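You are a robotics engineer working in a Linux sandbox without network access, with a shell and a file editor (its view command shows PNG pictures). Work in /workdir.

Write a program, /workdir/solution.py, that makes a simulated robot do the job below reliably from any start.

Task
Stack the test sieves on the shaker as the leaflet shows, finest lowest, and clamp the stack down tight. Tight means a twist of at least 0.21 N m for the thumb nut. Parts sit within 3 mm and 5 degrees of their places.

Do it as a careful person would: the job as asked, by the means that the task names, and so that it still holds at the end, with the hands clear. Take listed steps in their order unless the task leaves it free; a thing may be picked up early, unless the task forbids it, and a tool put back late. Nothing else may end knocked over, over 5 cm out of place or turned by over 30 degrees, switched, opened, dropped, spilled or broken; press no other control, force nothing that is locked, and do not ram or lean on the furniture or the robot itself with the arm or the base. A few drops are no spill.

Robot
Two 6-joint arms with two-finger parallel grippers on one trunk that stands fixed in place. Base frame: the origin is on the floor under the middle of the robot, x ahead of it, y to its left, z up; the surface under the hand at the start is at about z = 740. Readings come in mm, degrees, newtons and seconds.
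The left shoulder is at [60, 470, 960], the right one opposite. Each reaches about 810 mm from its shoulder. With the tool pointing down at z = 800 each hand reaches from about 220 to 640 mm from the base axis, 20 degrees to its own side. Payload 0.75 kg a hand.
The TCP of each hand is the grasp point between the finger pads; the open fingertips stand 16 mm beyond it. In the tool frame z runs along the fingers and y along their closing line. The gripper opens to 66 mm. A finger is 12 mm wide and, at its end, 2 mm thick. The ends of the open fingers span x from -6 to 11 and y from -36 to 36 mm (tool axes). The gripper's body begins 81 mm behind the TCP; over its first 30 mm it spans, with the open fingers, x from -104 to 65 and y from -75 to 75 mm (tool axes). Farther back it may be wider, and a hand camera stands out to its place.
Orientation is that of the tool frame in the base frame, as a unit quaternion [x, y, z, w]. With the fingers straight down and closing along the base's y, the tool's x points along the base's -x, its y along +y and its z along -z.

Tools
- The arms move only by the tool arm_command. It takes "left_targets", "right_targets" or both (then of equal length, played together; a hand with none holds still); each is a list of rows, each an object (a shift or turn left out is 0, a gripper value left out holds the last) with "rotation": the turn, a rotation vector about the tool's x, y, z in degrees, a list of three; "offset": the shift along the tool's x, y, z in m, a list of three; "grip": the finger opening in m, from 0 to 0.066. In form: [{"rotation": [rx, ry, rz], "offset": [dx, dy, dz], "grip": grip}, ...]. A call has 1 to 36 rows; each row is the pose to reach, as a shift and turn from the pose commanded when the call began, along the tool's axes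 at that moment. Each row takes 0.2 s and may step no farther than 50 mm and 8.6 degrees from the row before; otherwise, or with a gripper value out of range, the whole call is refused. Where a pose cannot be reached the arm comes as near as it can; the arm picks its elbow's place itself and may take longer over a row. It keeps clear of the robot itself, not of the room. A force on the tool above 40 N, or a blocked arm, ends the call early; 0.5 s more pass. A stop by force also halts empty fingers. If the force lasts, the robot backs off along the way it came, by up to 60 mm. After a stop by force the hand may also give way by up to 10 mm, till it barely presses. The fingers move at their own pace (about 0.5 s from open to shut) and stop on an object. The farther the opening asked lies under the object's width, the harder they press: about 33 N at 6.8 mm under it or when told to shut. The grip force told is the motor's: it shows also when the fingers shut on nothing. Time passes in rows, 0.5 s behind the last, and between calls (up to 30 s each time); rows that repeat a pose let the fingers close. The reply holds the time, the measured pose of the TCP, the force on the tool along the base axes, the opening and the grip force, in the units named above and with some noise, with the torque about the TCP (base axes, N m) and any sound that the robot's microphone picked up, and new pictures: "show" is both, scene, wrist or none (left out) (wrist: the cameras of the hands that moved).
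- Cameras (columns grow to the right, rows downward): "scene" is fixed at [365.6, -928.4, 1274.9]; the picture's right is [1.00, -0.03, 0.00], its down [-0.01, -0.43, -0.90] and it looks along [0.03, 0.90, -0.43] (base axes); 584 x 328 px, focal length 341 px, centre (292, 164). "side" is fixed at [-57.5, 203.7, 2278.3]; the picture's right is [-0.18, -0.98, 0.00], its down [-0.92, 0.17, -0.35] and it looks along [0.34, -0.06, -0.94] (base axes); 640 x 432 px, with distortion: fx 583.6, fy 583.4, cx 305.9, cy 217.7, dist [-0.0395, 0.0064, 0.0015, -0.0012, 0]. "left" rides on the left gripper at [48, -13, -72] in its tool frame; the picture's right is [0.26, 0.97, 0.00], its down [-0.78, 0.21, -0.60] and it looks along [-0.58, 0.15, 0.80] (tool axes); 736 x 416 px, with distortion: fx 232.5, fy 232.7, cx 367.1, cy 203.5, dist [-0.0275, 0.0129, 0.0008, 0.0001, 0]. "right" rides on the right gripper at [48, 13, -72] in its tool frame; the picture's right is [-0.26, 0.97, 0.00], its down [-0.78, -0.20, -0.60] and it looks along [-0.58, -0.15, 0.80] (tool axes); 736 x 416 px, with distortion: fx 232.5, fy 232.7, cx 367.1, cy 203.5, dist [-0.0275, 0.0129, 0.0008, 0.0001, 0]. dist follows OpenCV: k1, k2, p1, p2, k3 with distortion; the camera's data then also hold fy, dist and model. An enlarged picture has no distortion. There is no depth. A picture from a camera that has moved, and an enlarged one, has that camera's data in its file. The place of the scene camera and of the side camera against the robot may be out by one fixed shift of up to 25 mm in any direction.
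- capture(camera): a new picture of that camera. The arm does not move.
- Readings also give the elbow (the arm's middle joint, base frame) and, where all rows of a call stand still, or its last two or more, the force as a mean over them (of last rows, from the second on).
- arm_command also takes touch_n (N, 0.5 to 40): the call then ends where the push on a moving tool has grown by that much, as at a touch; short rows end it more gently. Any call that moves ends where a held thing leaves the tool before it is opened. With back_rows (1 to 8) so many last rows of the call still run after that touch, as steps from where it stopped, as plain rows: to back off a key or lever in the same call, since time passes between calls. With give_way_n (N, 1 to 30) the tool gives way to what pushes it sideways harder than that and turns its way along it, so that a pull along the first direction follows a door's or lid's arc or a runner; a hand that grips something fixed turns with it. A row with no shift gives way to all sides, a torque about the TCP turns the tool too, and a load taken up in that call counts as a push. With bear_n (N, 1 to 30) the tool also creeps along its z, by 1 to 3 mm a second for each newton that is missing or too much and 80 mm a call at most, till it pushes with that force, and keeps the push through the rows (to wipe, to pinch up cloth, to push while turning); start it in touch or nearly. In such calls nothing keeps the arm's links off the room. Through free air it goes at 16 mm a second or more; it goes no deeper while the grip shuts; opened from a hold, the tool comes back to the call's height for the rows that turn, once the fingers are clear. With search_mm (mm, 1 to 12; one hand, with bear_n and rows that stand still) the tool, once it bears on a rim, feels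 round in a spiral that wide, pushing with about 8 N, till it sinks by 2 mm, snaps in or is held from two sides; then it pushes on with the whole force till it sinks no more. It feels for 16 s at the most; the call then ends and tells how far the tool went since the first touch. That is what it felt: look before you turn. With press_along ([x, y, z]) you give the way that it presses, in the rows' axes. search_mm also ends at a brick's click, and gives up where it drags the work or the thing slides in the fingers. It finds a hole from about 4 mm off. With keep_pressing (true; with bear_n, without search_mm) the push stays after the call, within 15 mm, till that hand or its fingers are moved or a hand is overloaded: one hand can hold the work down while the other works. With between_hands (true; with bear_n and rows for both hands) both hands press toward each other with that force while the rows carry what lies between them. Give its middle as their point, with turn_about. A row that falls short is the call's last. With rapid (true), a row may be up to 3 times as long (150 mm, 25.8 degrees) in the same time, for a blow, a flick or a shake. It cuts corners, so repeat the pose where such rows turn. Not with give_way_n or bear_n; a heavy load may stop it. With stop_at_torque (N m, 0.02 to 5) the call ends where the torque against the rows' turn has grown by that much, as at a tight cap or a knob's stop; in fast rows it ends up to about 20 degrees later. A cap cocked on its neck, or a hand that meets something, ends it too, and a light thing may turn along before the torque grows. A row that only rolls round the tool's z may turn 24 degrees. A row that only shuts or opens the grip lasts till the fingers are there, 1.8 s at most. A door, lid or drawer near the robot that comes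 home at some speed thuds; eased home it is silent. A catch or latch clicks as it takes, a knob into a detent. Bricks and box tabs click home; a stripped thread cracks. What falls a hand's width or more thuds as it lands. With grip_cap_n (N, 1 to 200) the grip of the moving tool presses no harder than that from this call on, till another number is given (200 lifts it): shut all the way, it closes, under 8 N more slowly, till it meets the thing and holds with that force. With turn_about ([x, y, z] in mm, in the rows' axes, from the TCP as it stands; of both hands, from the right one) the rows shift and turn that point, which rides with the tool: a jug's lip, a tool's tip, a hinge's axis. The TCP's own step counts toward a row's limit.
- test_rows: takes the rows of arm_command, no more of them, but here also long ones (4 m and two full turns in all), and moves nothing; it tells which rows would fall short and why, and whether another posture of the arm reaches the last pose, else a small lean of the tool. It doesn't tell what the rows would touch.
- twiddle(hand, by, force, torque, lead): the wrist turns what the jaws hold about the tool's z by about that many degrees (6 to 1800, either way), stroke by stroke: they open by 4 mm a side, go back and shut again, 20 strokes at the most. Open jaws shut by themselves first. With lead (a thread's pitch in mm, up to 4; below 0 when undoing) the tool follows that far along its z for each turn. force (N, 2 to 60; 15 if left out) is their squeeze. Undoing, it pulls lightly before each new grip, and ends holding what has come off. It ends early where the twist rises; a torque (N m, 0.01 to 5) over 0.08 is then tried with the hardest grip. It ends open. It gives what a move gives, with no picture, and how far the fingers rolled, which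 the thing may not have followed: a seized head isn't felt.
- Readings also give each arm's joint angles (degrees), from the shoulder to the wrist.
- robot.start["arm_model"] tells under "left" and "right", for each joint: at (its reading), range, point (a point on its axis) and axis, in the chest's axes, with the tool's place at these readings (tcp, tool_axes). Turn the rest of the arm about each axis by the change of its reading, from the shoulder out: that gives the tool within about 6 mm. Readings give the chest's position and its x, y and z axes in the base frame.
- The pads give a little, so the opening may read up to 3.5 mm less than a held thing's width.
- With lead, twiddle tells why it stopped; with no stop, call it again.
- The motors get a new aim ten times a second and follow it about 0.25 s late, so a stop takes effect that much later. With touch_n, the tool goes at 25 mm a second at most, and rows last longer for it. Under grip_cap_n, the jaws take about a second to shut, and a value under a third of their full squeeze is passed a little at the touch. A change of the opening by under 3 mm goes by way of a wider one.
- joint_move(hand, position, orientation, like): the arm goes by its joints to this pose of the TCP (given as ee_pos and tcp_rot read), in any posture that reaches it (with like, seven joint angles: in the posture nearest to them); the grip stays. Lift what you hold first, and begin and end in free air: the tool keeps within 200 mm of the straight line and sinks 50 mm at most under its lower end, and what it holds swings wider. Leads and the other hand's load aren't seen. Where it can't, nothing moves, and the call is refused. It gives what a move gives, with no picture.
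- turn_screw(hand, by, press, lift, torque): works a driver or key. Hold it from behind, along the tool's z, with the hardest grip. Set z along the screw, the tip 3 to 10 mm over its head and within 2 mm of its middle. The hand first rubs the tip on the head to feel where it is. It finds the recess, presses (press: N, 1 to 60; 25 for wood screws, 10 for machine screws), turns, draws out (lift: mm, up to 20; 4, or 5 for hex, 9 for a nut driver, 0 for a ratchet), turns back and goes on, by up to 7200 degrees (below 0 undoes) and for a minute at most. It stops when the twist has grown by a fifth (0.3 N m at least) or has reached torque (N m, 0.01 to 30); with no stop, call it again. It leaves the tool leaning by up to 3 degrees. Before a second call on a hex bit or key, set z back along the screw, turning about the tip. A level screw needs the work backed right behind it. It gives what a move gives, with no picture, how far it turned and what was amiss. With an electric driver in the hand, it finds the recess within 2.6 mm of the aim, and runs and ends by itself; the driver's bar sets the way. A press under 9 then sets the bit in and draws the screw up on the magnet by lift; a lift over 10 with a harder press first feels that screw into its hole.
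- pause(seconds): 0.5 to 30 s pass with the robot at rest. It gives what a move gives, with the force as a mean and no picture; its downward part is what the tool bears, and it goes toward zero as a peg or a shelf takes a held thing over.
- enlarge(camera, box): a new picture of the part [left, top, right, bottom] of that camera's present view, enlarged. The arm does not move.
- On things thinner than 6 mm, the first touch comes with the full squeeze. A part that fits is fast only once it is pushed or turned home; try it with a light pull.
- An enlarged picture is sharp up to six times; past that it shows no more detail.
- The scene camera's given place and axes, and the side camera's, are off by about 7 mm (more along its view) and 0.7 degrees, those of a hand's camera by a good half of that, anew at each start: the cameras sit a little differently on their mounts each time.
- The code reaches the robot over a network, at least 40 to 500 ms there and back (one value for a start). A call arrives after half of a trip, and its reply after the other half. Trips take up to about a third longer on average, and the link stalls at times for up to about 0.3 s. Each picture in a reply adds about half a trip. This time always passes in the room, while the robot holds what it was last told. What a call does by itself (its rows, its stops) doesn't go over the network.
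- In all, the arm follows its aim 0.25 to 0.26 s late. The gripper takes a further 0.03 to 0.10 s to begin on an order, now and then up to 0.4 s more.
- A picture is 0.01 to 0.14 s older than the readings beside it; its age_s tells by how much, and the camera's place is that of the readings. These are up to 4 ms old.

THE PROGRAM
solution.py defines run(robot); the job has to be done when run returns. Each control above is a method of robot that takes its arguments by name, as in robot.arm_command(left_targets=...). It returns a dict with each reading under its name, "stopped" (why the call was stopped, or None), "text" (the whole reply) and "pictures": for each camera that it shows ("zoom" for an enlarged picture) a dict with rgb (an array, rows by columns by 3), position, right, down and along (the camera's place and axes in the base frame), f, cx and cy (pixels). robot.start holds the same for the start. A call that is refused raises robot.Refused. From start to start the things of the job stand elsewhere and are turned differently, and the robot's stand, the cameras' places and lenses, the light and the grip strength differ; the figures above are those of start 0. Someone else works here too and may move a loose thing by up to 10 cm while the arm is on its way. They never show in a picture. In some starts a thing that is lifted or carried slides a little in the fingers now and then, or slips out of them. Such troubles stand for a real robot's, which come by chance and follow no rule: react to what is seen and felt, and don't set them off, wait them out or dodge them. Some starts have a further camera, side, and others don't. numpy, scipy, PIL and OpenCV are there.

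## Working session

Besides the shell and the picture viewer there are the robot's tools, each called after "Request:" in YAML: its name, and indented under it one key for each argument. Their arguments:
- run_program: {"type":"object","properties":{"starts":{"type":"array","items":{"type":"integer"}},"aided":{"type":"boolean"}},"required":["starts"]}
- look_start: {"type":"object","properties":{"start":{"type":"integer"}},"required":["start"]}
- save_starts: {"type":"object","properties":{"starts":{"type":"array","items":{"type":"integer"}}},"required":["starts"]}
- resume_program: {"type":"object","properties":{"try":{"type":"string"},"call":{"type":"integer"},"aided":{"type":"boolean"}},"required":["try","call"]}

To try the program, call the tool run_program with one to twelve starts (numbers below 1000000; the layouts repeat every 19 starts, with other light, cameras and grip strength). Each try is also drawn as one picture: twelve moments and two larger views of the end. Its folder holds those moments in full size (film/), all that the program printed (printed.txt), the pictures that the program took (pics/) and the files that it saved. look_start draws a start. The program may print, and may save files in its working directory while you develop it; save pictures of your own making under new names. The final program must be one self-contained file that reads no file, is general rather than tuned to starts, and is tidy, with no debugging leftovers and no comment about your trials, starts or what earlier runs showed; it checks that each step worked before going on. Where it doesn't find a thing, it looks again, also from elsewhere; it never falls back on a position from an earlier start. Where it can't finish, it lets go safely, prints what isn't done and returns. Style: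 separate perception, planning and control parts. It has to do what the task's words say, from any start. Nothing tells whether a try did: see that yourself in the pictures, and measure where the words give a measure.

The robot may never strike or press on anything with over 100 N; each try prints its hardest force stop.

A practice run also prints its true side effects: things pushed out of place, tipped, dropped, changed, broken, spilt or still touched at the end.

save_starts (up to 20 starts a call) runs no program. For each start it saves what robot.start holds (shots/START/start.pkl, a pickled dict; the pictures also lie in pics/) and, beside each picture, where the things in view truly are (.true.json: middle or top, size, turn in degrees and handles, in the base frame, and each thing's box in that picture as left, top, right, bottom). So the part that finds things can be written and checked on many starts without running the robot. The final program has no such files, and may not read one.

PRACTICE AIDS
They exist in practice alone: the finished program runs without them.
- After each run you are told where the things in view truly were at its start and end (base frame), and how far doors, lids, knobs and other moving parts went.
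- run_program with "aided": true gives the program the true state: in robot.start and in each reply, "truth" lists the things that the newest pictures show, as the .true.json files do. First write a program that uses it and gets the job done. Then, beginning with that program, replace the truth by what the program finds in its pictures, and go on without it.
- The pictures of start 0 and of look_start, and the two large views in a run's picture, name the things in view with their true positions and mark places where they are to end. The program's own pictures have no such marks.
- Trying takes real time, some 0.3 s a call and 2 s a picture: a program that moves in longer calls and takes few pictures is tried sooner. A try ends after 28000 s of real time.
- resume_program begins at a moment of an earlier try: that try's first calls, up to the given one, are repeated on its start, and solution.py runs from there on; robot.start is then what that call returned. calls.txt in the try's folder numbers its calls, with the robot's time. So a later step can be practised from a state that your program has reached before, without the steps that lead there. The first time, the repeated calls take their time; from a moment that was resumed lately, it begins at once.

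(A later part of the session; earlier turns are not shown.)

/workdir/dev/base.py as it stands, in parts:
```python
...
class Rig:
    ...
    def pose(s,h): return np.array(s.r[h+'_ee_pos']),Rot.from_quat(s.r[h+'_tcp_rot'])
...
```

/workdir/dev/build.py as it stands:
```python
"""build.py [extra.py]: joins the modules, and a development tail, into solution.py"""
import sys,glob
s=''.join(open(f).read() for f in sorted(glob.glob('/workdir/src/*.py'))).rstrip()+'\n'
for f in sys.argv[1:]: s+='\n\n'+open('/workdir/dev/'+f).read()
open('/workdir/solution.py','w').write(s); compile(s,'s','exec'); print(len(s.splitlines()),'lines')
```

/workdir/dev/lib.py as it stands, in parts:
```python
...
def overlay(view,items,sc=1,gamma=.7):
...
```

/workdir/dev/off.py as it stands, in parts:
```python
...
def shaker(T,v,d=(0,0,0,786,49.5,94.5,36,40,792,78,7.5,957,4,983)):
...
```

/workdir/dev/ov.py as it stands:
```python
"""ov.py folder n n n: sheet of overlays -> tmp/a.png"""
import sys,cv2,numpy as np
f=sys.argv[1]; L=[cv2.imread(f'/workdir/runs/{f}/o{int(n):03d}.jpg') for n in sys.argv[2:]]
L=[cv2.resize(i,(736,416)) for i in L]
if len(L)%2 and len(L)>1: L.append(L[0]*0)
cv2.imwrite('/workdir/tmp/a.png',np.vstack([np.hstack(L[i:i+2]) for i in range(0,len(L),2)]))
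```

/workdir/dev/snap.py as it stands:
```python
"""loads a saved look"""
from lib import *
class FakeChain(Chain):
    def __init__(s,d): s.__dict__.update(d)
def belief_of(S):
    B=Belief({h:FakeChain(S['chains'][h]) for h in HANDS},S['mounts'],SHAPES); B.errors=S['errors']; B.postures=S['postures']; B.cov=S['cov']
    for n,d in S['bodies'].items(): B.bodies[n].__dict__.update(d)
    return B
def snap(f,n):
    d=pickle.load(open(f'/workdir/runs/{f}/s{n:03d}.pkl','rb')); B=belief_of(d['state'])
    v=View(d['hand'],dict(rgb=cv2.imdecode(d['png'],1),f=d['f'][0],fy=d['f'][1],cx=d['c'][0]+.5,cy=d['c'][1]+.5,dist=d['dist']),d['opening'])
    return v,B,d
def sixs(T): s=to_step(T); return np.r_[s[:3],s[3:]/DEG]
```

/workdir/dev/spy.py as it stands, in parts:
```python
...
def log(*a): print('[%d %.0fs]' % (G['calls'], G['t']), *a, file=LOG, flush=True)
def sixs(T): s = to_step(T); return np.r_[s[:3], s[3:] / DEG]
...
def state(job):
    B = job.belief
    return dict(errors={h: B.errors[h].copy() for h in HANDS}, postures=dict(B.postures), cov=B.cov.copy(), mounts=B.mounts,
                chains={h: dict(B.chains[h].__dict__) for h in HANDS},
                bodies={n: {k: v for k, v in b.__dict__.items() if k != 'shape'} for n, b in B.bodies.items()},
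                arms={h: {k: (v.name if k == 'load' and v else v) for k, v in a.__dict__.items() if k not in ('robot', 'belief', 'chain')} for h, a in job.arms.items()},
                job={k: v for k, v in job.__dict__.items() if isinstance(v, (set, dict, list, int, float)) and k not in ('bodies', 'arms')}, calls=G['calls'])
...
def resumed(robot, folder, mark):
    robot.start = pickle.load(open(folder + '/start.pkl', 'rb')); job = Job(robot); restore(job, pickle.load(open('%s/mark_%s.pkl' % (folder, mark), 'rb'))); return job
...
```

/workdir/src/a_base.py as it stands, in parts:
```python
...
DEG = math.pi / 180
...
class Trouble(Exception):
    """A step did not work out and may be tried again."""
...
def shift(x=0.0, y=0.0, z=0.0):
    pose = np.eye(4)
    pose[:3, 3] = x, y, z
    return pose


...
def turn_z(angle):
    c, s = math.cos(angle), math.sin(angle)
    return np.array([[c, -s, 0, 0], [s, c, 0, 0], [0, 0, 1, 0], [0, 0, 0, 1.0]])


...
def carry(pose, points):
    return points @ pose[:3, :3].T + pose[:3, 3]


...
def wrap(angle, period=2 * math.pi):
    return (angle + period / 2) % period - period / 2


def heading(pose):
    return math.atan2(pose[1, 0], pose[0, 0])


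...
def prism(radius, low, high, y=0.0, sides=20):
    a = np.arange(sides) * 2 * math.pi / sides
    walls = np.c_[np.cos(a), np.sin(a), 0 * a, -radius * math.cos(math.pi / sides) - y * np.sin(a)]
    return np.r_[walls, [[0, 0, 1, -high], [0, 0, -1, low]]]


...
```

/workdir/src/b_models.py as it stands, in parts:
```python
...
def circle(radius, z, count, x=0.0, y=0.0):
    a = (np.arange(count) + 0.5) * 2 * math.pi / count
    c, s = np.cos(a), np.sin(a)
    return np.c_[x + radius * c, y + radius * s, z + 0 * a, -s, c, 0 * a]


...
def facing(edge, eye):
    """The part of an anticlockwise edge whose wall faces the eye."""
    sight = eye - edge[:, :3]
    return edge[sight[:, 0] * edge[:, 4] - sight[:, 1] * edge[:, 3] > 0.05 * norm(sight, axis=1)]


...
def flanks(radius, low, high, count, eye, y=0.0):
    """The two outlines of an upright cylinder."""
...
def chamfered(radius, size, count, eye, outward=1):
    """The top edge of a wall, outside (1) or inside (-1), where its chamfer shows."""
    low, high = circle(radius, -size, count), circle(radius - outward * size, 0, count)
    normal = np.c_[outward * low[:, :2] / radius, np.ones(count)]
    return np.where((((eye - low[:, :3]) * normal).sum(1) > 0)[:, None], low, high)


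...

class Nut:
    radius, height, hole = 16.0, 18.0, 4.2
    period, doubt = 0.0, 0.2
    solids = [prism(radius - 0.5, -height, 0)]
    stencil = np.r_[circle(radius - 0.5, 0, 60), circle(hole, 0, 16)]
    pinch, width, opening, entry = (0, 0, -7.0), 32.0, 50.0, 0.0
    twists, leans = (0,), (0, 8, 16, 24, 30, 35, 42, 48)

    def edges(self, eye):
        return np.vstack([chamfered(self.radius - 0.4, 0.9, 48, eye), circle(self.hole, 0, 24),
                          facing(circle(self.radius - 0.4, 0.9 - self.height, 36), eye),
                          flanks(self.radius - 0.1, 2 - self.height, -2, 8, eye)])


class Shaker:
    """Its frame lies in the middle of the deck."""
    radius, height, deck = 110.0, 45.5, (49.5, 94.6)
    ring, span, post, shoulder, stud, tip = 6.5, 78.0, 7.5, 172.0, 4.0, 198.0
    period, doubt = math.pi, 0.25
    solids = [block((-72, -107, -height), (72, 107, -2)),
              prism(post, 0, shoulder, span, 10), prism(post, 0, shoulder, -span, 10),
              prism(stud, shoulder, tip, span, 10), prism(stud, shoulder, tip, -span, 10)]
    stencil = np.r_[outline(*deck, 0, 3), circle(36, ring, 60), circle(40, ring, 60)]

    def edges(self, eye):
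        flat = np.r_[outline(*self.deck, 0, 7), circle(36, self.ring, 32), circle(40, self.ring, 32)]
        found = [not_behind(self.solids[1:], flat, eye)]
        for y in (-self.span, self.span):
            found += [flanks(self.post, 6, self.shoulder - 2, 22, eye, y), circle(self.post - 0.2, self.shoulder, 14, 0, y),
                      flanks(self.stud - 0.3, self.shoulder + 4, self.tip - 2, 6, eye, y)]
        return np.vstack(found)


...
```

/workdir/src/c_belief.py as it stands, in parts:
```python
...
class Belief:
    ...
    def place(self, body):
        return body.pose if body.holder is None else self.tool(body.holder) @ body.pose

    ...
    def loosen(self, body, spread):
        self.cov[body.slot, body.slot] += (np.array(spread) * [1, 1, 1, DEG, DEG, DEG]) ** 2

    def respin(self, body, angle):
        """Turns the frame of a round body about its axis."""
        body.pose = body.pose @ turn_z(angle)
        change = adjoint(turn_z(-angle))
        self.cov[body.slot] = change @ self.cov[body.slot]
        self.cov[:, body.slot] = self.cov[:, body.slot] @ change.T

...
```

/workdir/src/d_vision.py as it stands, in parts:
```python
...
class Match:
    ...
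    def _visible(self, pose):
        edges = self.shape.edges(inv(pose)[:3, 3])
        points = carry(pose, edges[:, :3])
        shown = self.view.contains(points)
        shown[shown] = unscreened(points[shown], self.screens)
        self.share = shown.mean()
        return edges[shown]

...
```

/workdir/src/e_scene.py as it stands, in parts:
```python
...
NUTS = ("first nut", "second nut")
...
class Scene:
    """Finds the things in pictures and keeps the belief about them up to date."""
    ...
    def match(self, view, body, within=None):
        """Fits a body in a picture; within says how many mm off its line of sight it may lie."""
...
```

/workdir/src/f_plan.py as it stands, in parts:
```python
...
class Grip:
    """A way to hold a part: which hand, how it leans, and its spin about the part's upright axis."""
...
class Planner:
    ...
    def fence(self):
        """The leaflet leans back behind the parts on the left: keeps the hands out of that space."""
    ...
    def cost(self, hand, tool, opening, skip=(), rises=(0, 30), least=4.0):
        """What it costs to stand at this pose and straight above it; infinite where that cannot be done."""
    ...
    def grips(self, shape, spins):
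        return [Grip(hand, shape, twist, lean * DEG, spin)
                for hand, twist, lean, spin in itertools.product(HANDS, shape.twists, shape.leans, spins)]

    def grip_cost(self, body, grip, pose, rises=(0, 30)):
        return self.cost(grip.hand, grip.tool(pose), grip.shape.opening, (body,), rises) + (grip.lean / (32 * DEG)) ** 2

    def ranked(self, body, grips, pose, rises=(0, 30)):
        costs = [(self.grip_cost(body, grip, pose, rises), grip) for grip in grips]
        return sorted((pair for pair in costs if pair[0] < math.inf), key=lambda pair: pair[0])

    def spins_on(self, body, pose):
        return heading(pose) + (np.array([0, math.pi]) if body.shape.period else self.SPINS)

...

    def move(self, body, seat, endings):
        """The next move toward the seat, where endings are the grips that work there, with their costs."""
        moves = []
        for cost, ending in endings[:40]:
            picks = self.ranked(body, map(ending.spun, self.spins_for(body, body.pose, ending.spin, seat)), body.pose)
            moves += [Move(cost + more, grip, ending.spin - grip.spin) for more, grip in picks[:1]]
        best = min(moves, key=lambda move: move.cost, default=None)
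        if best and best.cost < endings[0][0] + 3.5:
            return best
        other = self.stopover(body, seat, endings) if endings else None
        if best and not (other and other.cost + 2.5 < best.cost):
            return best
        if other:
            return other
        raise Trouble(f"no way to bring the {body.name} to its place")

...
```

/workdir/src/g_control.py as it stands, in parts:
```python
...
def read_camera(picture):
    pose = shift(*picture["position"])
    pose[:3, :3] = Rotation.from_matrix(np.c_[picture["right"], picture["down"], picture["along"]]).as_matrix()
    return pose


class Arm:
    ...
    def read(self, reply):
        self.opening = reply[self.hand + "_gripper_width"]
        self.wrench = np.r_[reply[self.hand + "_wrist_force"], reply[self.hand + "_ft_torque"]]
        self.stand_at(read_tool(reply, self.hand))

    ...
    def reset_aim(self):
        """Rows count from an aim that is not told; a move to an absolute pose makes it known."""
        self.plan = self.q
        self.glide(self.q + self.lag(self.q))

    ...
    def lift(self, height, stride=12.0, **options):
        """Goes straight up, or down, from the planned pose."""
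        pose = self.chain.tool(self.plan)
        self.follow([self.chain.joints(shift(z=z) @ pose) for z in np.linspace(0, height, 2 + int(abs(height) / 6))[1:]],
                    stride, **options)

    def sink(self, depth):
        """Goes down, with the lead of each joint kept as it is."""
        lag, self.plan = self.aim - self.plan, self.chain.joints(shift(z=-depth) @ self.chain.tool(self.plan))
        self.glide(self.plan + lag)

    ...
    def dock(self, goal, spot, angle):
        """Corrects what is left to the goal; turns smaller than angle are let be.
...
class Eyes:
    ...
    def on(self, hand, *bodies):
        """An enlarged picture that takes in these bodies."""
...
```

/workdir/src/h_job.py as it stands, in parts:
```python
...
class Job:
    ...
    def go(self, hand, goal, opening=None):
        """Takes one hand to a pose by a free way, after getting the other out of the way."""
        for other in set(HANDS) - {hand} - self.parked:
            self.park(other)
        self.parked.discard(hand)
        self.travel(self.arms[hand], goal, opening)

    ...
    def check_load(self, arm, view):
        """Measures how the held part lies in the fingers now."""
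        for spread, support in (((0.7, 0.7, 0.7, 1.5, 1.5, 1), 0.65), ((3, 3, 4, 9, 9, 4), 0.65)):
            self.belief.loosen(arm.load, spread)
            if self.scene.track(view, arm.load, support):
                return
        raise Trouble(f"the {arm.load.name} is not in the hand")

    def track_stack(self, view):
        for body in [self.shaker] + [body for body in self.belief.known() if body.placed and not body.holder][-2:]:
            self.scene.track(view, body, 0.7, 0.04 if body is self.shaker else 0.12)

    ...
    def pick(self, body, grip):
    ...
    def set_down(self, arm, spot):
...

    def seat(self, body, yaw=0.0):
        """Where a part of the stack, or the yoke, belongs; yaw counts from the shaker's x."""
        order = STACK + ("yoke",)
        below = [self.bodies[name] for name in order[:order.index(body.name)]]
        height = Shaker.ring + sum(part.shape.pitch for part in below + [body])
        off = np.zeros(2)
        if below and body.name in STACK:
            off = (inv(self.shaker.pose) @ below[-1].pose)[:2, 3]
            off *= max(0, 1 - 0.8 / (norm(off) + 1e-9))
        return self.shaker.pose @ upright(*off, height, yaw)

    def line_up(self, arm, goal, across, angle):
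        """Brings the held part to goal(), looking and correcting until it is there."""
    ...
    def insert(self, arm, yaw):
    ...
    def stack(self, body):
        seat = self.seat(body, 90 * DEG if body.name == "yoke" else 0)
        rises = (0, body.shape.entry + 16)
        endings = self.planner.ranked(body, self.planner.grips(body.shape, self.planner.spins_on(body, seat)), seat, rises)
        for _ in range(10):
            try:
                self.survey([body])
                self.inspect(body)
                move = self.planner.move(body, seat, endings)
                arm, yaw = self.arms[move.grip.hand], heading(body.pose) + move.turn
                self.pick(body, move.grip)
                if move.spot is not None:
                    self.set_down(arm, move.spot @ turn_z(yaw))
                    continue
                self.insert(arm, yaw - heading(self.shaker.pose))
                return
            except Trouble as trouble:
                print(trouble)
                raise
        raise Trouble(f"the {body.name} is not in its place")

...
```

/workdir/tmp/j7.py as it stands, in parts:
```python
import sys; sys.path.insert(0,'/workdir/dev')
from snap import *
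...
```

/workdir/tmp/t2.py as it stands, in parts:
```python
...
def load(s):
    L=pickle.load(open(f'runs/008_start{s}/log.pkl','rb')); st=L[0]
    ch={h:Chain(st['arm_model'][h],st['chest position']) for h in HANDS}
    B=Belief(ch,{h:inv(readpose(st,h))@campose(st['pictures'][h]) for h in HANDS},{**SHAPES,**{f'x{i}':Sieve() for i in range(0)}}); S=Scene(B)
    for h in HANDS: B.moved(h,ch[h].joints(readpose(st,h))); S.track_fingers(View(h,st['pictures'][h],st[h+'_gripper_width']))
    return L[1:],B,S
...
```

```bash
cd /workdir && cat > dev/n1.py <<'EOF'
def scene_zoom(robot, P, size, name):
    c = robot.start['pictures']['scene']; v = carry(inv(read_camera(c)), np.array(P)); u = np.array([c['cx'], c['cy']]) + c['f'] * v[:2] / v[2]
    h = c['f'] * size / v[2] / 2; w = h * c['rgb'].shape[1] / c['rgb'].shape[0]
    p = robot.enlarge(camera='scene', box=[int(u[0] - w), int(u[1] - h), int(u[0] + w), int(u[1] + h)])['pictures']['zoom']
    cv2.imwrite('z_%s.png' % name, np.asarray(p['rgb'])[:, :, ::-1])
def main(robot):
    job = resumed(robot, '/workdir/runs/017_start1', 'end'); P = job.planner; B = job.belief
    body = min((job.bodies[n] for n in NUTS), key=lambda b: -b.pose[1, 3])
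    def stud(rise): return job.shaker.pose @ shift(0, Shaker.span, Shaker.tip + Nut.height + rise)
    for lean in (0, 8, 16, 24, 32, 40):
        print(lean, [round(min(P.grip_cost(body, Grip('left', body.shape, 0, lean * DEG, s * DEG), stud(0), (-12, 15)), 99), 1) for s in range(-150, 90, 15)])
    grip = P.ranked(body, [Grip('left', body.shape, 0, 16 * DEG, s) for s in P.SPINS], body.pose)[0][1]
    job.pick(body, grip); arm = job.arms['left']
    B.respin(body, grip.spin - heading(B.place(body)))
    yaw = 10 * DEG
    def goal(rise): return stud(rise) @ turn_z(yaw)
    job.go('left', goal(22) @ inv(body.pose))
    view = job.eyes.on('left', body, job.bodies['yoke']); job.check_load(arm, view); job.track_stack(view)
    arm.dock(goal(7) @ inv(body.pose), body.pose[:3, 3], 0)
    job.line_up(arm, lambda: goal(4), 0.5, 1.2 * DEG)
    pickle.dump(state(job), open('mark_hover.pkl', 'wb'))
    scene_zoom(robot, stud(0)[:3, 3], 100, 'hover')
    for k in range(5):
        arm.sink(4 if k == 0 else 2); log('at', sixs(inv(goal(0)) @ B.place(body)))
    scene_zoom(robot, stud(0)[:3, 3], 100, 'down')
    view = job.eyes.on('left', body); job.check_load(arm, view); job.track_stack(view); log('at', sixs(inv(goal(0)) @ B.place(body)))
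EOF
python dev/build.py spy.py n1.py
```

```text
1620 lines
```

Request:
resume_program:
  try: "017_start1"
  call: 414
  aided: true

```text
start 1: the program ran to its end; ended at 808 s after 28 calls; force stops 0; side effects: sieve nut1 is still touched; picture: runs/018_start1/film.png
truly, at the start (base frame, mm): catch pan middle [561.0, 424.0, 752.0], turned -82.0 degrees; test sieve middle [433.0, -159.0, 752.0], turned -3.0 degrees; test sieve middle [402.0, 238.0, 752.0], turned -73.0 degrees; test sieve middle [536.0, -298.0, 752.0], turned -116.0 degrees; test sieve middle [589.0, 242.0, 752.0], turned 178.0 degrees; test sieve middle [331.0, -304.0, 752.0], turned -87.0 degrees; test sieve middle [419.0, 382.0, 752.0], turned 171.0 degrees; test sieve middle [639.0, -103.0, 752.0], turned 55.0 degrees; sieve cover middle [459.0, 537.0, 753.0], turned 42.0 degrees; clamp yoke middle [464.0, -491.0, 747.0], turned -19.0 degrees; thumb nut middle [372.0, -10.0, 749.0], turned -112.0 degrees; thumb nut middle [348.0, 107.0, 749.0], turned -180.0 degrees
truly, at the end (base frame, mm): catch pan middle [490.0, 40.0, 798.0], turned -2.0 degrees; test sieve middle [489.0, 40.0, 816.0], turned -84.0 degrees; test sieve middle [488.0, 40.0, 834.0], turned 91.0 degrees; test sieve middle [488.0, 41.0, 852.0], turned 84.0 degrees; test sieve middle [487.0, 41.0, 870.0], turned 90.0 degrees; test sieve middle [487.0, 41.0, 887.0], turned -13.0 degrees; test sieve middle [486.0, 41.0, 905.0], turned -88.0 degrees; test sieve middle [485.0, 41.0, 923.0], turned 86.0 degrees; sieve cover middle [485.0, 41.0, 943.0], turned -77.0 degrees; clamp yoke middle [462.0, -435.0, 747.0], turned -6.0 degrees; thumb nut middle [372.0, -10.0, 749.0], turned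 -112.0 degrees; thumb nut middle [492.0, 118.0, 993.0], turned -154.0 degrees; sieve leaflet middle [778.0, 285.0, 873.0], turned -94.0 degrees
0 [99, 99, 99, 99, 99, 99, 99, 99, 99, 99, 99, 99, 99, 99, 99, 99]
8 [99, 99, 99, 99, np.float64(1.1), np.float64(0.8), np.float64(1.0), np.float64(1.2), np.float64(1.2), np.float64(1.3), np.float64(1.5), np.float64(2.1), 99, 99, 99, 99]
16 [99, 99, 99, np.float64(1.0), np.float64(0.5), np.float64(0.7), np.float64(1.0), np.float64(1.4), np.float64(1.4), np.float64(1.4), np.float64(1.4), np.float64(1.4), np.float64(1.9), 99, 99, 99]
24 [99, 99, np.float64(2.5), np.float64(1.0), np.float64(0.8), np.float64(1.0), np.float64(1.2), np.float64(1.8), np.float64(1.8), np.float64(1.8), np.float64(1.8), np.float64(1.8), np.float64(1.8), 99, 99, 99]
32 [99, 99, np.float64(2.2), np.float64(1.5), np.float64(1.3), np.float64(1.5), np.float64(1.7), np.float64(2.2), np.float64(2.3), np.float64(2.3), np.float64(2.3), np.float64(2.3), np.float64(2.3), np.float64(3.5), 99, 99]
40 [99, 99, np.float64(2.5), np.float64(2.1), np.float64(1.8), np.float64(2.0), np.float64(2.4), np.float64(2.6), np.float64(2.8), 99, 99, 99, np.float64(2.9), np.float64(3.3), 99, 99]
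```

```bash
cd /workdir && cut -c1-200 runs/018_start1/log.txt | sed 's/  */ /g'
```

```text
[414 0s] pick second nut left
[416 778s] look 1 left [161. 0. 595. 246.]
[416 778s] track second nut OK sup 0.90 sh 1.00 sc 0.65 [-2.55 0.04 1.37 -0.06 0.01 -0.06]
[418 781s] dock [ -0.56 0.26 -25.48 -0.17 0.05 0.1 ] -> [-2.5 -0.62 -2.55 0.22 0.15 -0.28]
[419 781s] look 2 left [151. 1. 592. 250.]
[419 781s] track second nut OK sup 0.90 sh 1.00 sc 0.66 [-0.62 0.03 0.43 -0.04 -0.09 -0.05]
[421 784s] dock [-2.51 -0.99 -0.25 0.03 0.16 -0.24] -> [-0.58 1.15 -2.02 0.44 0.08 -0.38]
[422 785s] sink 19.0 [ 1.17 0.02 0.55 -0.14 -0.15 0.41] F [ 0.8 -0.9 2.2 0.06 0.07 -0.04] w 50.2
[425 788s] look 3 left [152. 39. 594. 289.]
[425 788s] track second nut OK sup 0.84 sh 0.74 sc 0.66 [-0.75 -1.09 0.36 -0.21 -0.83 0.01]
[427 792s] look 4 left [ 0. 0. 452. 255.]
[427 792s] track second nut OK sup 0.84 sh 0.77 sc 0.64 [-0.71 -0.17 -1.74 -0.22 0.59 0. ]
[427 792s] track shaker OK sup 0.98 sh 0.21 sc 0.81 [-0.29 1.27 -0.24 0.08 0.03 -0.01]
[427 792s] track cover FAIL sup 0.00 sh 0.19 sc -0.00 [-0. 0. 0. 0. 0. -0.]
[427 792s] track yoke FAIL sup 0.30 sh 0.48 sc 0.17 [ 0.44 -0.32 -0.39 0.07 0.08 0.01]
[429 795s] dock [ 1.34 2.75 -11.13 0.44 -0.69 0.12] -> [-0.29 -2.42 -1.19 -0.23 0.11 -0.14]
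[430 795s] look 5 left [150. 34. 591. 284.]
[430 795s] track second nut OK sup 0.81 sh 0.78 sc 0.65 [ 0.1 0. -0.31 -0.25 -0.11 0. ]
[430 795s] track shaker OK sup 1.00 sh 0.09 sc 0.86 [-0.27 0.07 -0.15 -0.02 0.06 -0.02]
[430 795s] track cover FAIL sup 0.00 sh 0.11 sc 0.00 [-0. 0. 0. -0. -0. 0.]
[430 795s] track yoke FAIL sup 0.35 sh 0.34 sc 0.20 [ 0.25 -1.46 -1.1 0.3 0.09 0.07]
[432 798s] dock [-0.2 -1.54 -3.02 0.04 0.33 -0.01] -> [-0.6 -0.91 -0.8 0.09 0.12 -0.11]
[434 800s] dock [-0.6 -0.91 -0.8 0.09 0.12 -0.11] -> [-0.23 0. -0.33 -0.01 0.23 -0.35]
[436 802s] sink 4.0 [ 0.09 0.44 -1.84 -0.15 0.24 0.12] F [ 6.6 -6.8 10.7 0.15 0.22 -0.1 ] w 30.3
[436 802s] at [-0.1 -0.48 2.16 0.08 -0.49 0.23]
[437 803s] sink 2.0 [-0.05 0.05 -1.99 0.12 0.13 -0.08] F [ 5.8 -4.3 12.2 0.18 0.26 -0.07] w 30.3
[437 803s] at [-0.09 -0.5 2.16 -0.06 -0.59 0.32]
[438 804s] sink 2.0 [-0.09 0.07 -1.98 0.18 0.24 0.17] F [ 5.1 -4.4 12.3 0.22 0.29 -0.07] w 30.3
[438 804s] at [-0.08 -0.51 2.14 -0.29 -0.8 0.15]
[439 805s] sink 2.0 [-0.05 0. -2.01 -0.01 0.12 0.01] F [ 4.5 -5.4 14.9 0.22 0.28 -0.06] w 30.3
[439 805s] at [-0.07 -0.52 2.15 -0.3 -0.91 0.14]
[440 806s] sink 2.0 [-0.09 0.18 -1.99 0.2 0.25 0.06] F [ 4. -3. 14.1 0.24 0.26 -0.09] w 30.3
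[440 806s] at [-0.07 -0.63 2.13 -0.55 -1.12 0.08]
[442 806s] look 6 left [149. 34. 591. 284.]
[442 806s] track second nut OK sup 0.86 sh 0.78 sc 0.66 [ 0.13 0.07 -0.14 0.02 -0.07 0. ]
[442 806s] track shaker OK sup 1.00 sh 0.10 sc 0.84 [-0.07 0.04 -0.14 -0.03 0.04 -0.03]
[442 806s] track cover FAIL sup 0.00 sh 0.12 sc -0.00 [ 0. -0. 0. 0. 0. -0.]
[442 806s] track yoke FAIL sup 0.24 sh 0.30 sc 0.09 [-0.02 0.14 0.02 -0.02 -0.01 0.04]
[442 806s] at [-0.19 -0.79 1.56 -0.49 -1.21 0.07]
[442 806s] END cpu 2
```

```bash
cd /workdir && wc -l runs/017_start1/calls.txt runs/018_start1/calls.txt; sed -n '316,320p;372,380p;412,416p' runs/017_start1/calls.txt | tr '\n' ';'; echo; sed -n '316,320p;372,380p;412,416p' runs/018_start1/calls.txt| tr '\n' ';'; python dev/ov.py 018_start1 3 4 5 6; python - <<'EOF'
import cv2,numpy as np
a=cv2.imread('/workdir/tmp/a.png'); z=[cv2.resize(cv2.imread(f'/workdir/runs/018_start1/z_{n}.png'),(736,416)) for n in('hover','down')]
cv2.imwrite('/workdir/tmp/a.png',np.vstack([a,np.hstack(z)]))
EOF
```

```text
  414 runs/017_start1/calls.txt
  442 runs/018_start1/calls.txt
  856 total
316 620.2 s arm_command;317 620.6 s enlarge;318 626.2 s arm_command;319 630.9 s arm_command;320 631.3 s enlarge;372 712.7 s arm_command;373 716.2 s arm_command;374 716.6 s enlarge;375 718.0 s joint_move;376 719.1 s joint_move;377 719.5 s enlarge;378 720.9 s joint_move;379 722.1 s arm_command;380 723.6 s arm_command;412 772.4 s arm_command;413 774.0 s arm_command;414 774.5 s enlarge;
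316 620.2 s arm_command;317 620.6 s enlarge;318 626.2 s arm_command;319 630.9 s arm_command;320 631.3 s enlarge;372 712.7 s arm_command;373 716.2 s arm_command;374 716.6 s enlarge;375 718.0 s joint_move;376 719.1 s joint_move;377 719.5 s enlarge;378 720.9 s joint_move;379 722.1 s arm_command;380 723.6 s arm_command;412 771.0 s arm_command;413 772.7 s arm_command;414 773.1 s enlarge;415 778.0 s arm_command;416 778.4 s enlarge;
```

View /workdir/tmp/a.png

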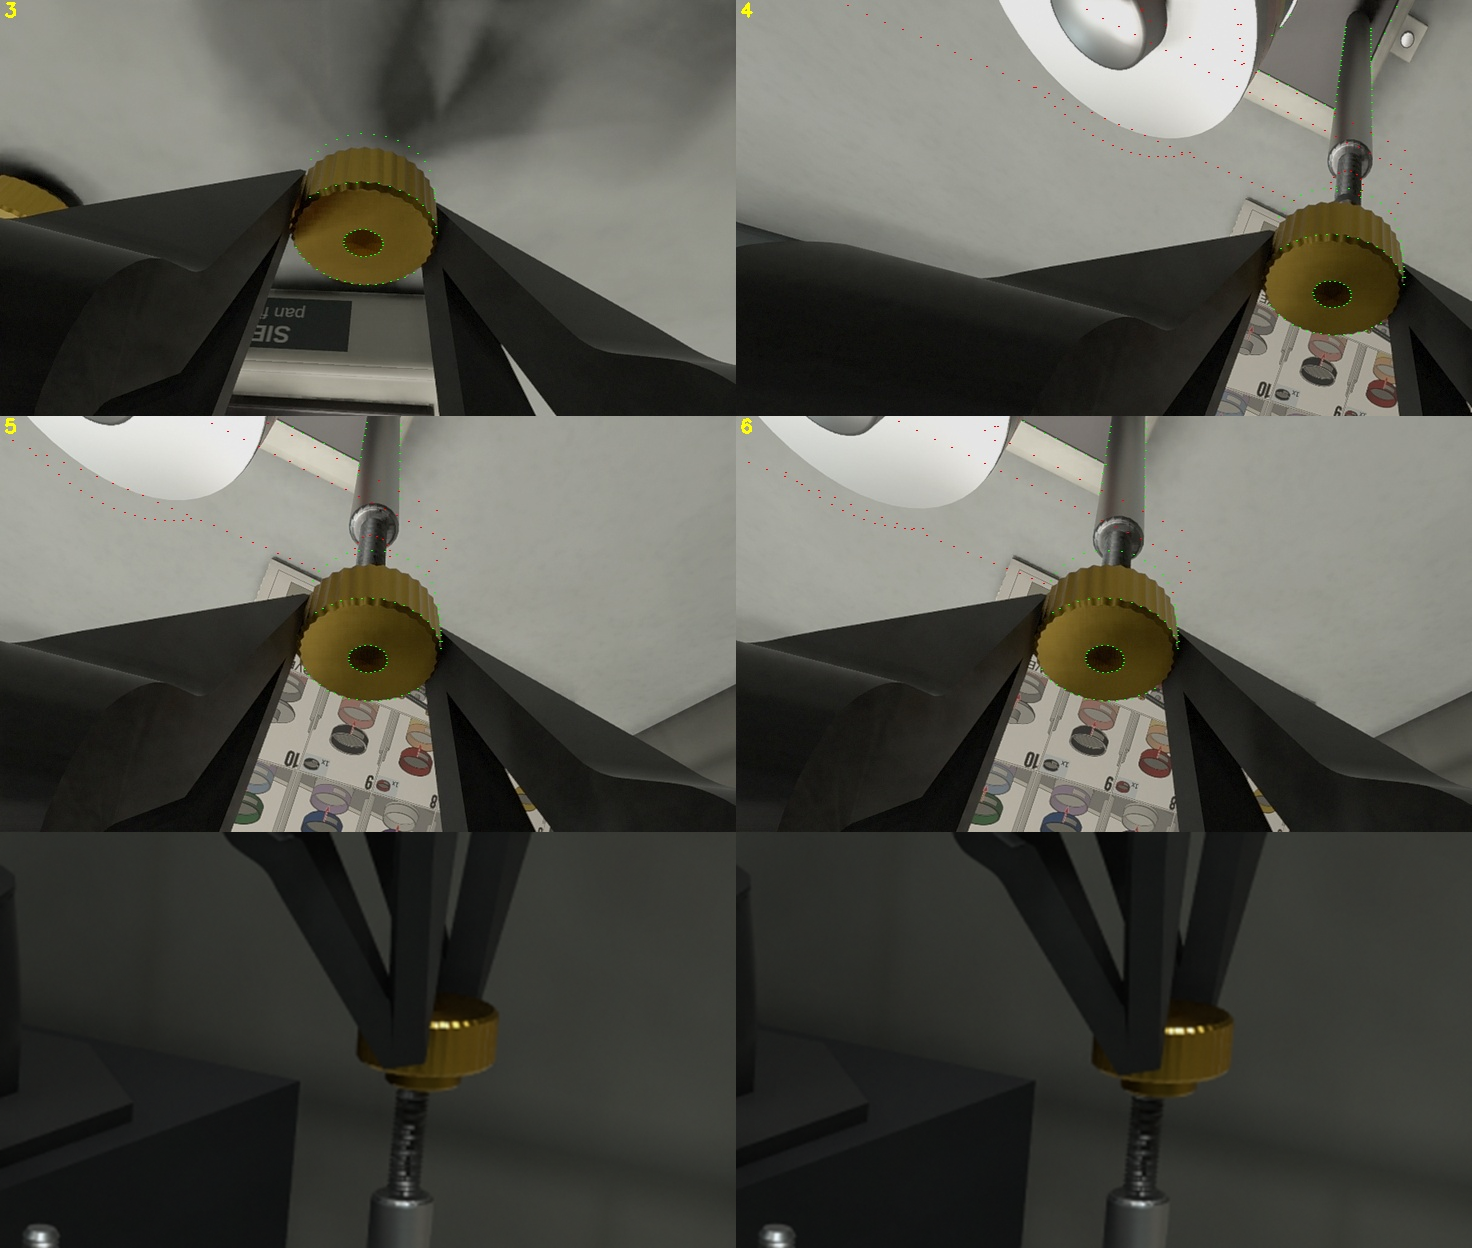

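```bash
cd /workdir && cat > tmp/f3.py <<'EOF'
import sys; sys.path.insert(0,'/workdir/dev')
from snap import *
def mk(wheel,rt,rb,ch,hole):
    class N(Nut):
        def edges(self, eye):
            return np.vstack([chamfered(rt, ch, 48, eye), circle(hole, 0, 24), facing(circle(rb, -wheel, 36), eye), flanks(15.9, 1.5 - wheel, -2, 8, eye)])
    return N()
for wheel,rt,rb,ch,hole in [(w,15.6,15.6,.9,4.2) for w in (11,11.5,12,12.5,13,13.5)]+[(12.2,r,r,c,h) for r,c,h in((15.4,.9,4.2),(15.8,.9,4.2),(15.6,.5,4.2),(15.6,1.3,4.2),(15.6,.9,4.0),(15.6,.9,4.4))]:
    out=[]
    for n in (1,2,3,5,6):
        v,B,d=snap('018_start1',n); b=B.bodies[NUTS[1]]; b.shape=mk(wheel,rt,rb,ch,hole); B.loosen(b,(1,1,1,1,1,1)); m=Scene(B).match(v,b)
        out.append('%.3f %.1f'%(m.score+.002*m.surprise,norm(m.pose[:3,3])))
    print(wheel,rt,ch,hole,out)
v,B,d=snap('018_start1',5); b=B.bodies[NUTS[1]]; b.shape=mk(12.2,15.6,15.6,.9,4.2); m=Scene(B).match(v,b)
im=overlay(v,[(carry(m.pose,m._visible(m.pose)[:,:3]),(0,255,0))],4); cv2.imwrite('tmp/a.png',im[200:1250,900:2100])
EOF
OMP_NUM_THREADS=1 python tmp/f3.py
```

```text
11 15.6 0.9 4.2 ['0.757 114.8', '0.724 93.9', '0.780 81.4', '0.755 82.7', '0.759 83.0']
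11.5 15.6 0.9 4.2 ['0.773 115.0', '0.749 93.9', '0.803 82.0', '0.790 83.0', '0.801 83.0']
12 15.6 0.9 4.2 ['0.775 115.4', '0.744 94.3', '0.780 82.7', '0.793 83.6', '0.806 83.6']
12.5 15.6 0.9 4.2 ['0.763 115.7', '0.720 94.3', '0.743 83.1', '0.755 84.1', '0.778 84.1']
13 15.6 0.9 4.2 ['0.744 115.7', '0.691 94.2', '0.686 82.6', '0.674 83.5', '0.695 83.7']
13.5 15.6 0.9 4.2 ['0.724 115.4', '0.683 94.1', '0.685 82.4', '0.677 83.4', '0.664 83.5']
12.2 15.4 0.9 4.2 ['0.736 114.5', '0.711 93.7', '0.761 82.2', '0.780 83.1', '0.800 83.2']
12.2 15.8 0.9 4.2 ['0.775 116.5', '0.715 94.7', '0.770 83.8', '0.790 84.5', '0.801 84.6']
12.2 15.6 0.5 4.2 ['0.730 116.0', '0.675 94.7', '0.640 83.4', '0.662 84.2', '0.686 84.3']
12.2 15.6 1.3 4.2 ['0.771 115.2', '0.744 94.0', '0.754 82.7', '0.773 83.5', '0.788 83.6']
12.2 15.6 0.9 4.0 ['0.720 115.6', '0.682 94.4', '0.697 83.1', '0.722 83.9', '0.738 84.0']
12.2 15.6 0.9 4.4 ['0.744 115.8', '0.712 94.5', '0.742 83.1', '0.743 84.0', '0.766 84.0']
```

View /workdir/tmp/a.png

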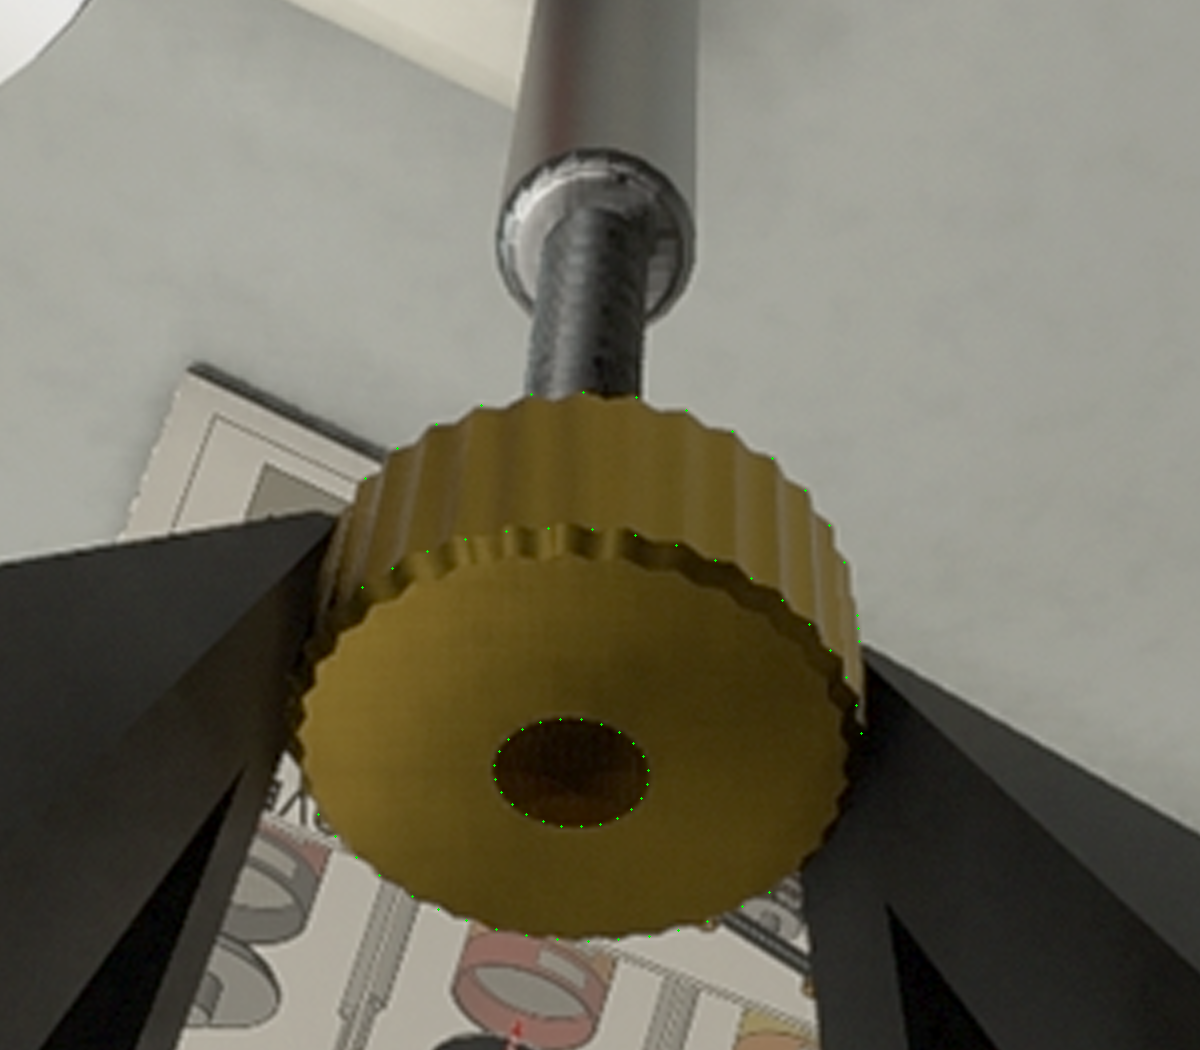

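```bash
cd /workdir && python - <<'EOF'
p='src/b_models.py'; s=open(p).read()
old=s[s.index("class Nut:"):s.index("class Shaker:")]
new='''class Nut:
    radius, height, wheel, hole, lead = 16.0, 18.0, 11.8, 4.2, 1.25
    period, doubt = 0.0, 0.2
    solids = [prism(radius - 0.5, -wheel, 0), prism(8.5, -height, -wheel)]
    stencil = np.r_[circle(radius - 0.5, 0, 60), circle(hole, 0, 16)]
    pinch, width, opening, entry = (0, 0, -6.0), 32.0, 50.0, 0.0
    twists, leans = (0,), (0, 8, 16, 24, 30, 36, 42, 47)

    def edges(self, eye):
        return np.vstack([chamfered(self.radius - 0.35, 1.05, 48, eye), circle(self.hole, 0, 24),
                          facing(circle(self.radius - 0.35, -self.wheel, 36), eye),
                          flanks(self.radius - 0.1, 1 - self.wheel, -2, 6, eye)])


'''
s=s.replace(old,new); open(p,'w').write(s)

p='src/f_plan.py'; s=open(p).read()
s=s.replace('''    def move(self, body, seat, endings):''','''    def resting_place(self, hand, body):
        """A free place on the table, near by, where the hand can put down what it holds."""
        now = self.belief.place(body)
        spots = sorted(self.spots(body), key=lambda spot: 30 * spot[1] + norm(spot[0][:2, 3] - now[:2, 3]))
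        for (spot, _), turn in itertools.product(spots, sorted(wrap(self.SPINS[::2]), key=abs)):
            pose = spot @ turn_z(heading(now) + turn)
            if self.cost(hand, pose @ inv(body.pose), body.shape.opening) < 4:
                return pose
        raise Trouble(f"no free place to put the {body.name} down")

    def move(self, body, seat, endings):''')
open(p,'w').write(s)

p='src/h_job.py'; s=open(p).read()
s=s.replace('''                print(trouble)
                raise
''','''                log("TROUBLE", trouble)
                self.recover()
''')
s=s.replace('''    def seat(self, body, yaw=0.0):''','''    def recover(self):
        """Gets both hands empty and clear of the work."""
        for arm in self.arms.values():
            body = arm.load
            if not arm.aim_known:
                arm.reset_aim()
            if body:
                try:
                    self.check_load(arm, self.eyes.on(arm.hand, body))
                except Trouble:
                    arm.load = body.pose = body.holder = None
                    continue
                arm.lift(body.shape.entry + 10)
                self.set_down(arm, self.planner.resting_place(arm.hand, body))

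    def seat(self, body, yaw=0.0):''')
open(p,'w').write(s)
EOF
python dev/build.py spy.py
```

```text
1617 lines
```

Request:
run_program:
  starts: [8]
  aided: true

```text
start 8: the program ran to its end; ended at 187 s after 119 calls; force stops 0; side effects: none; picture: runs/019_start8/film.png
truly, at the start (base frame, mm): catch pan middle [411.0, 390.0, 752.0], turned 22.0 degrees; test sieve middle [418.0, -134.0, 752.0], turned 87.0 degrees; test sieve middle [329.0, 213.0, 752.0], turned 1.0 degrees; test sieve middle [584.0, -280.0, 752.0], turned -99.0 degrees; test sieve middle [484.0, 263.0, 752.0], turned 71.0 degrees; test sieve middle [318.0, -268.0, 752.0], turned -178.0 degrees; test sieve middle [337.0, 82.0, 752.0], turned 104.0 degrees; test sieve middle [564.0, -158.0, 752.0], turned -69.0 degrees; sieve cover middle [561.0, 401.0, 753.0], turned 13.0 degrees; clamp yoke middle [395.0, -382.0, 747.0], turned 22.0 degrees; thumb nut middle [362.0, -54.0, 749.0], turned 23.0 degrees; thumb nut middle [308.0, -188.0, 749.0], turned 132.0 degrees
truly, at the end (base frame, mm): catch pan middle [491.0, 40.0, 798.0], turned 127.0 degrees; test sieve middle [491.0, 40.0, 816.0], turned 90.0 degrees; test sieve middle [491.0, 40.0, 834.0], turned 91.0 degrees; test sieve middle [584.0, -280.0, 752.0], turned -99.0 degrees; test sieve middle [484.0, 263.0, 752.0], turned 71.0 degrees; test sieve middle [318.0, -268.0, 752.0], turned -178.0 degrees; test sieve middle [337.0, 82.0, 752.0], turned 104.0 degrees; test sieve middle [564.0, -158.0, 752.0], turned -69.0 degrees; sieve cover middle [561.0, 401.0, 753.0], turned 13.0 degrees; clamp yoke middle [395.0, -382.0, 747.0], turned 22.0 degrees; thumb nut middle [362.0, -54.0, 749.0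], turned 23.0 degrees; thumb nut middle [308.0, -188.0, 749.0], turned 132.0 degrees
   Job(robot).run()
    ~~~~~~~~~~~~~~^^
  File "solution.py", line 1513, in run
    self.stack(self.bodies[name])
    ~~~~~~~~~~^^^^^^^^^^^^^^^^^^^
  File "solution.py", line 1557, in <lambda>
    old = getattr(cls, name); setattr(cls, name, lambda self, *a, **k: f(old, self, *a, **k))
                                                                       ~^^^^^^^^^^^^^^^^^^^^
  File "solution.py", line 1596, in _h
    return old(self, *a, **k)
  File "solution.py", line 1503, in stack
    raise Trouble(f"the {body.name} is not in its place")
<run_path>.Trouble: the green is not in its place
```

```bash
cd /workdir; cut -c1-200 runs/019_start8/log.txt | grep -E "MOVE|TROUBLE|REPLY|REFUSED|rests|END|Error" | sed 's/  */ /g'; grep -c dock runs/019_start8/log.txt
```

```text
[16 31s] MOVE pan left twist -90 lean -10 spin 90 turn 105 cost 2.0 None 0.7s
[41 66s] rests True [-2.46 -0.55 2.71 -1.56 3.84 -0.07]
[41 66s] TROUBLE the pan does not sit in its place
[41 66s] MOVE pan left twist 90 lean -35 spin 120 turn 0 cost 3.2 None 0.4s
[64 97s] rests True [-0.25 -0.3 0.86 0.76 0.28 -0.01]
[64 97s] MOVE purple label right twist -90 lean 28 spin 494 turn 1 cost 6.9 None 2.0s
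[85 130s] rests True [-0.42 -0.43 -0.16 -0.1 0.15 0. ]
[90 144s] MOVE blue label left twist -90 lean -10 spin 466 turn 89 cost 1.7 None 0.2s
[116 176s] rests True [-0.34 0.68 -0.3 -1.27 0.64 -0. ]
[119 186s] TROUBLE no way to bring the green to its place
[119 186s] TROUBLE no way to bring the green to its place
[119 186s] TROUBLE no way to bring the green to its place
[119 186s] TROUBLE no way to bring the green to its place
[119 186s] TROUBLE no way to bring the green to its place
[119 186s] TROUBLE no way to bring the green to its place
[119 186s] TROUBLE no way to bring the green to its place
[119 186s] TROUBLE no way to bring the green to its place
[119 186s] TROUBLE no way to bring the green to its place
[119 186s] TROUBLE no way to bring the green to its place
[119 186s] END cpu 52
18
```

```bash
cd /workdir && cat > tmp/p6.py <<'EOF'
import sys,time; sys.path.insert(0,'/workdir/dev')
from snap import *
S=pickle.load(open(f'/workdir/runs/019_start8/mark_end.pkl','rb')); B=belief_of(S); P=Planner(B); P.fence()
class J(Job):
    def __init__(s): s.belief=B; s.bodies=B.bodies; s.shaker=B.bodies['shaker']
b=B.bodies['green']; seat=J().seat(b)
t=time.time(); E=P.ranked(b,P.grips(b.shape,P.spins_on(b,seat)),seat,(0,22)); print(time.time()-t,len(E),[(round(c,1),g.hand,round(g.twist/DEG),round(g.lean/DEG),round(g.spin/DEG)) for c,g in E[:70:4]])
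print([(s[:2,3].round().tolist(),round(c,1)) for s,c in P.spots(b)])
for n,x in B.bodies.items(): print(n,x.pose[:3,3])
EOF
OMP_NUM_THREADS=1 python tmp/p6.py | sed 's/np.float64//g'; sed -n '/insert left/,/rests/p' runs/019_start8/log.txt | head -24 | cut -c1-160 | sed 's/  */ /g'
```

```text
0.8286643028259277 65 [((1.4), 'left', 90, 14, 195), ((1.5), 'left', -90, 21, 120), ((1.7), 'left', 90, 14, 210), ((2.0), 'left', 90, 21, 225), ((2.2), 'left', 90, 7, 180), ((2.3), 'left', 90, -20, 135), ((2.4), 'left', -90, 21, 135), ((2.4), 'left', -90, 35, 105), ((2.6), 'left', 90, -35, 105), ((2.9), 'left', 90, 42, 255), ((3.0), 'left', 90, 42, 240), ((3.2), 'left', 90, -45, 120), ((3.5), 'left', -90, 48, 120), ((3.9), 'left', 90, -45, 90), ((4.0), 'left', -90, 14, 150), ((4.9), 'left', -90, 42, 135), ((6.0), 'left', -90, 48, 135)]
[([318.0, 177.0], (0.9)), ([318.0, 222.0], 0.0), ([318.0, 267.0], 0.0), ([318.0, 312.0], 0.0), ([318.0, 357.0], 0.0), ([318.0, 402.0], 0.0), ([353.0, 222.0], 0.0), ([353.0, 267.0], 0.0), ([353.0, 312.0], 0.0), ([353.0, 357.0], 0.0), ([353.0, 402.0], 0.0), ([388.0, -183.0], (0.6)), ([388.0, -138.0], 0.0), ([388.0, 222.0], 0.0), ([388.0, 267.0], (0.7)), ([388.0, 312.0], 0.0), ([388.0, 357.0], 0.0), ([388.0, 402.0], 0.0), ([423.0, -273.0], (0.4)), ([423.0, -228.0], 0.0), ([423.0, -183.0], 0.0), ([423.0, -138.0], 0.0), ([423.0, 357.0], 0.0), ([423.0, 402.0], 0.0), ([458.0, -273.0], (0.2)), ([458.0, -228.0], 0.0), ([458.0, -183.0], 0.0), ([458.0, -138.0], 0.0), ([458.0, 357.0], (0.9)), ([458.0, 402.0], (0.2)), ([493.0, -273.0], (0.8)), ([493.0, -228.0], (0.1))]
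shaker [492.77  42.45 785.5 ]
pan [493.46  42.25 810.02]
purple [493.19  42.86 828.  ]
blue [493.09  41.88 846.  ]
green [ 586.87 -276.55  764.01]
yellow [484.96 265.48 763.97]
orange [ 321.81 -265.93  764.07]
red [338.8   83.95 764.  ]
black [ 567.   -154.22  764.02]
cover [561.4  403.83 766.96]
yoke [ 399.25 -379.75  754.03]
first nut [365.71 -52.09 758.01]
second nut [ 311.87 -186.66  758.03]
[26 45s] insert left 
[28 52s] look 10 left [ 24. 7. 492. 272.]
[28 52s] track pan OK sup 0.70 sh 0.59 sc 0.44 [-0.06 0.31 -1.59 6.13 0.55 0.01]
[28 52s] track shaker OK sup 0.97 sh 0.10 sc 0.85 [-0.37 0.16 -0.04 -0.03 -0.03 0.19]
[30 55s] dock [ -0.48 -2.54 -11.63 2.37 -5.77 -0.07] -> [-0.03 2.05 0.47 -0.49 0.32 0.5 ]
[31 55s] look 11 left [ 36. 9. 498. 270.]
[31 55s] track pan OK sup 0.69 sh 0.60 sc 0.45 [ 0.02 -0.71 -0.41 1.24 -0.18 0. ]
[31 55s] track shaker OK sup 0.95 sh 0.07 sc 0.84 [ 0.03 -0.07 -0.18 -0.03 0.01 0.02]
[33 58s] dock [-0.68 1.76 -1.27 -0.09 -0.96 0.59] -> [ 0.91 -0.02 -0.68 -0.19 0.12 -0.37]
[35 60s] dock [ 0.91 -0.02 -0.68 -0.19 0.12 -0.37] -> [ 0.61 0.8 -0.33 -0.14 0.37 -0.38]
[37 61s] dock [ 0.61 0.8 -0.33 -0.14 0.37 -0.38] -> [ 0.41 0.37 -0.52 0.02 0.39 -0.37]
[38 62s] sink 11.5 [ -1.08 1.57 -10.81 0.31 0.21 -0.08] F [-3.6 4.2 11.4 0.24 0.04 -0.01] w 0.8
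[38 62s] release pan [-1.85 0.08 8.81 -0.49 0.48 0.44]
[41 66s] look 12 left [ 77. 8. 519. 257.]
[41 66s] track pan OK sup 0.87 sh 0.69 sc 0.59 [-1.18 -0.61 3.28 -1.59 4.13 -0.02]
[41 66s] rests True [-2.46 -0.55 2.71 -1.56 3.84 -0.07]
[51 83s] insert left 
[53 85s] look 16 left [239. 77. 681. 326.]
[53 85s] track pan OK sup 0.77 sh 0.53 sc 0.53 [-0.04 -0.18 -0.84 -0.2 0.65 0. ]
[53 85s] track shaker OK sup 0.88 sh 0.09 sc 0.74 [-0.37 0.01 -1.18 0.3 0.09 -0.05]
[55 88s] dock [ -0.08 -0.85 -13.32 0.63 0.29 0.14] -> [ 0.93 1.77 1.07 -0.15 -0.28 0.03]
[56 88s] look 17 left [239. 76. 680. 326.]
[56 88s] track pan OK sup 0.79 sh 0.53 sc 0.54 [ 0.07 -0.05 0.23 0.36 0.48 -0. ]
[56 88s] track shaker OK sup 0.96 sh 0.09 sc 0.82 [-0.06 0.02 -0.05 0.04 -0.05 0.01]
```

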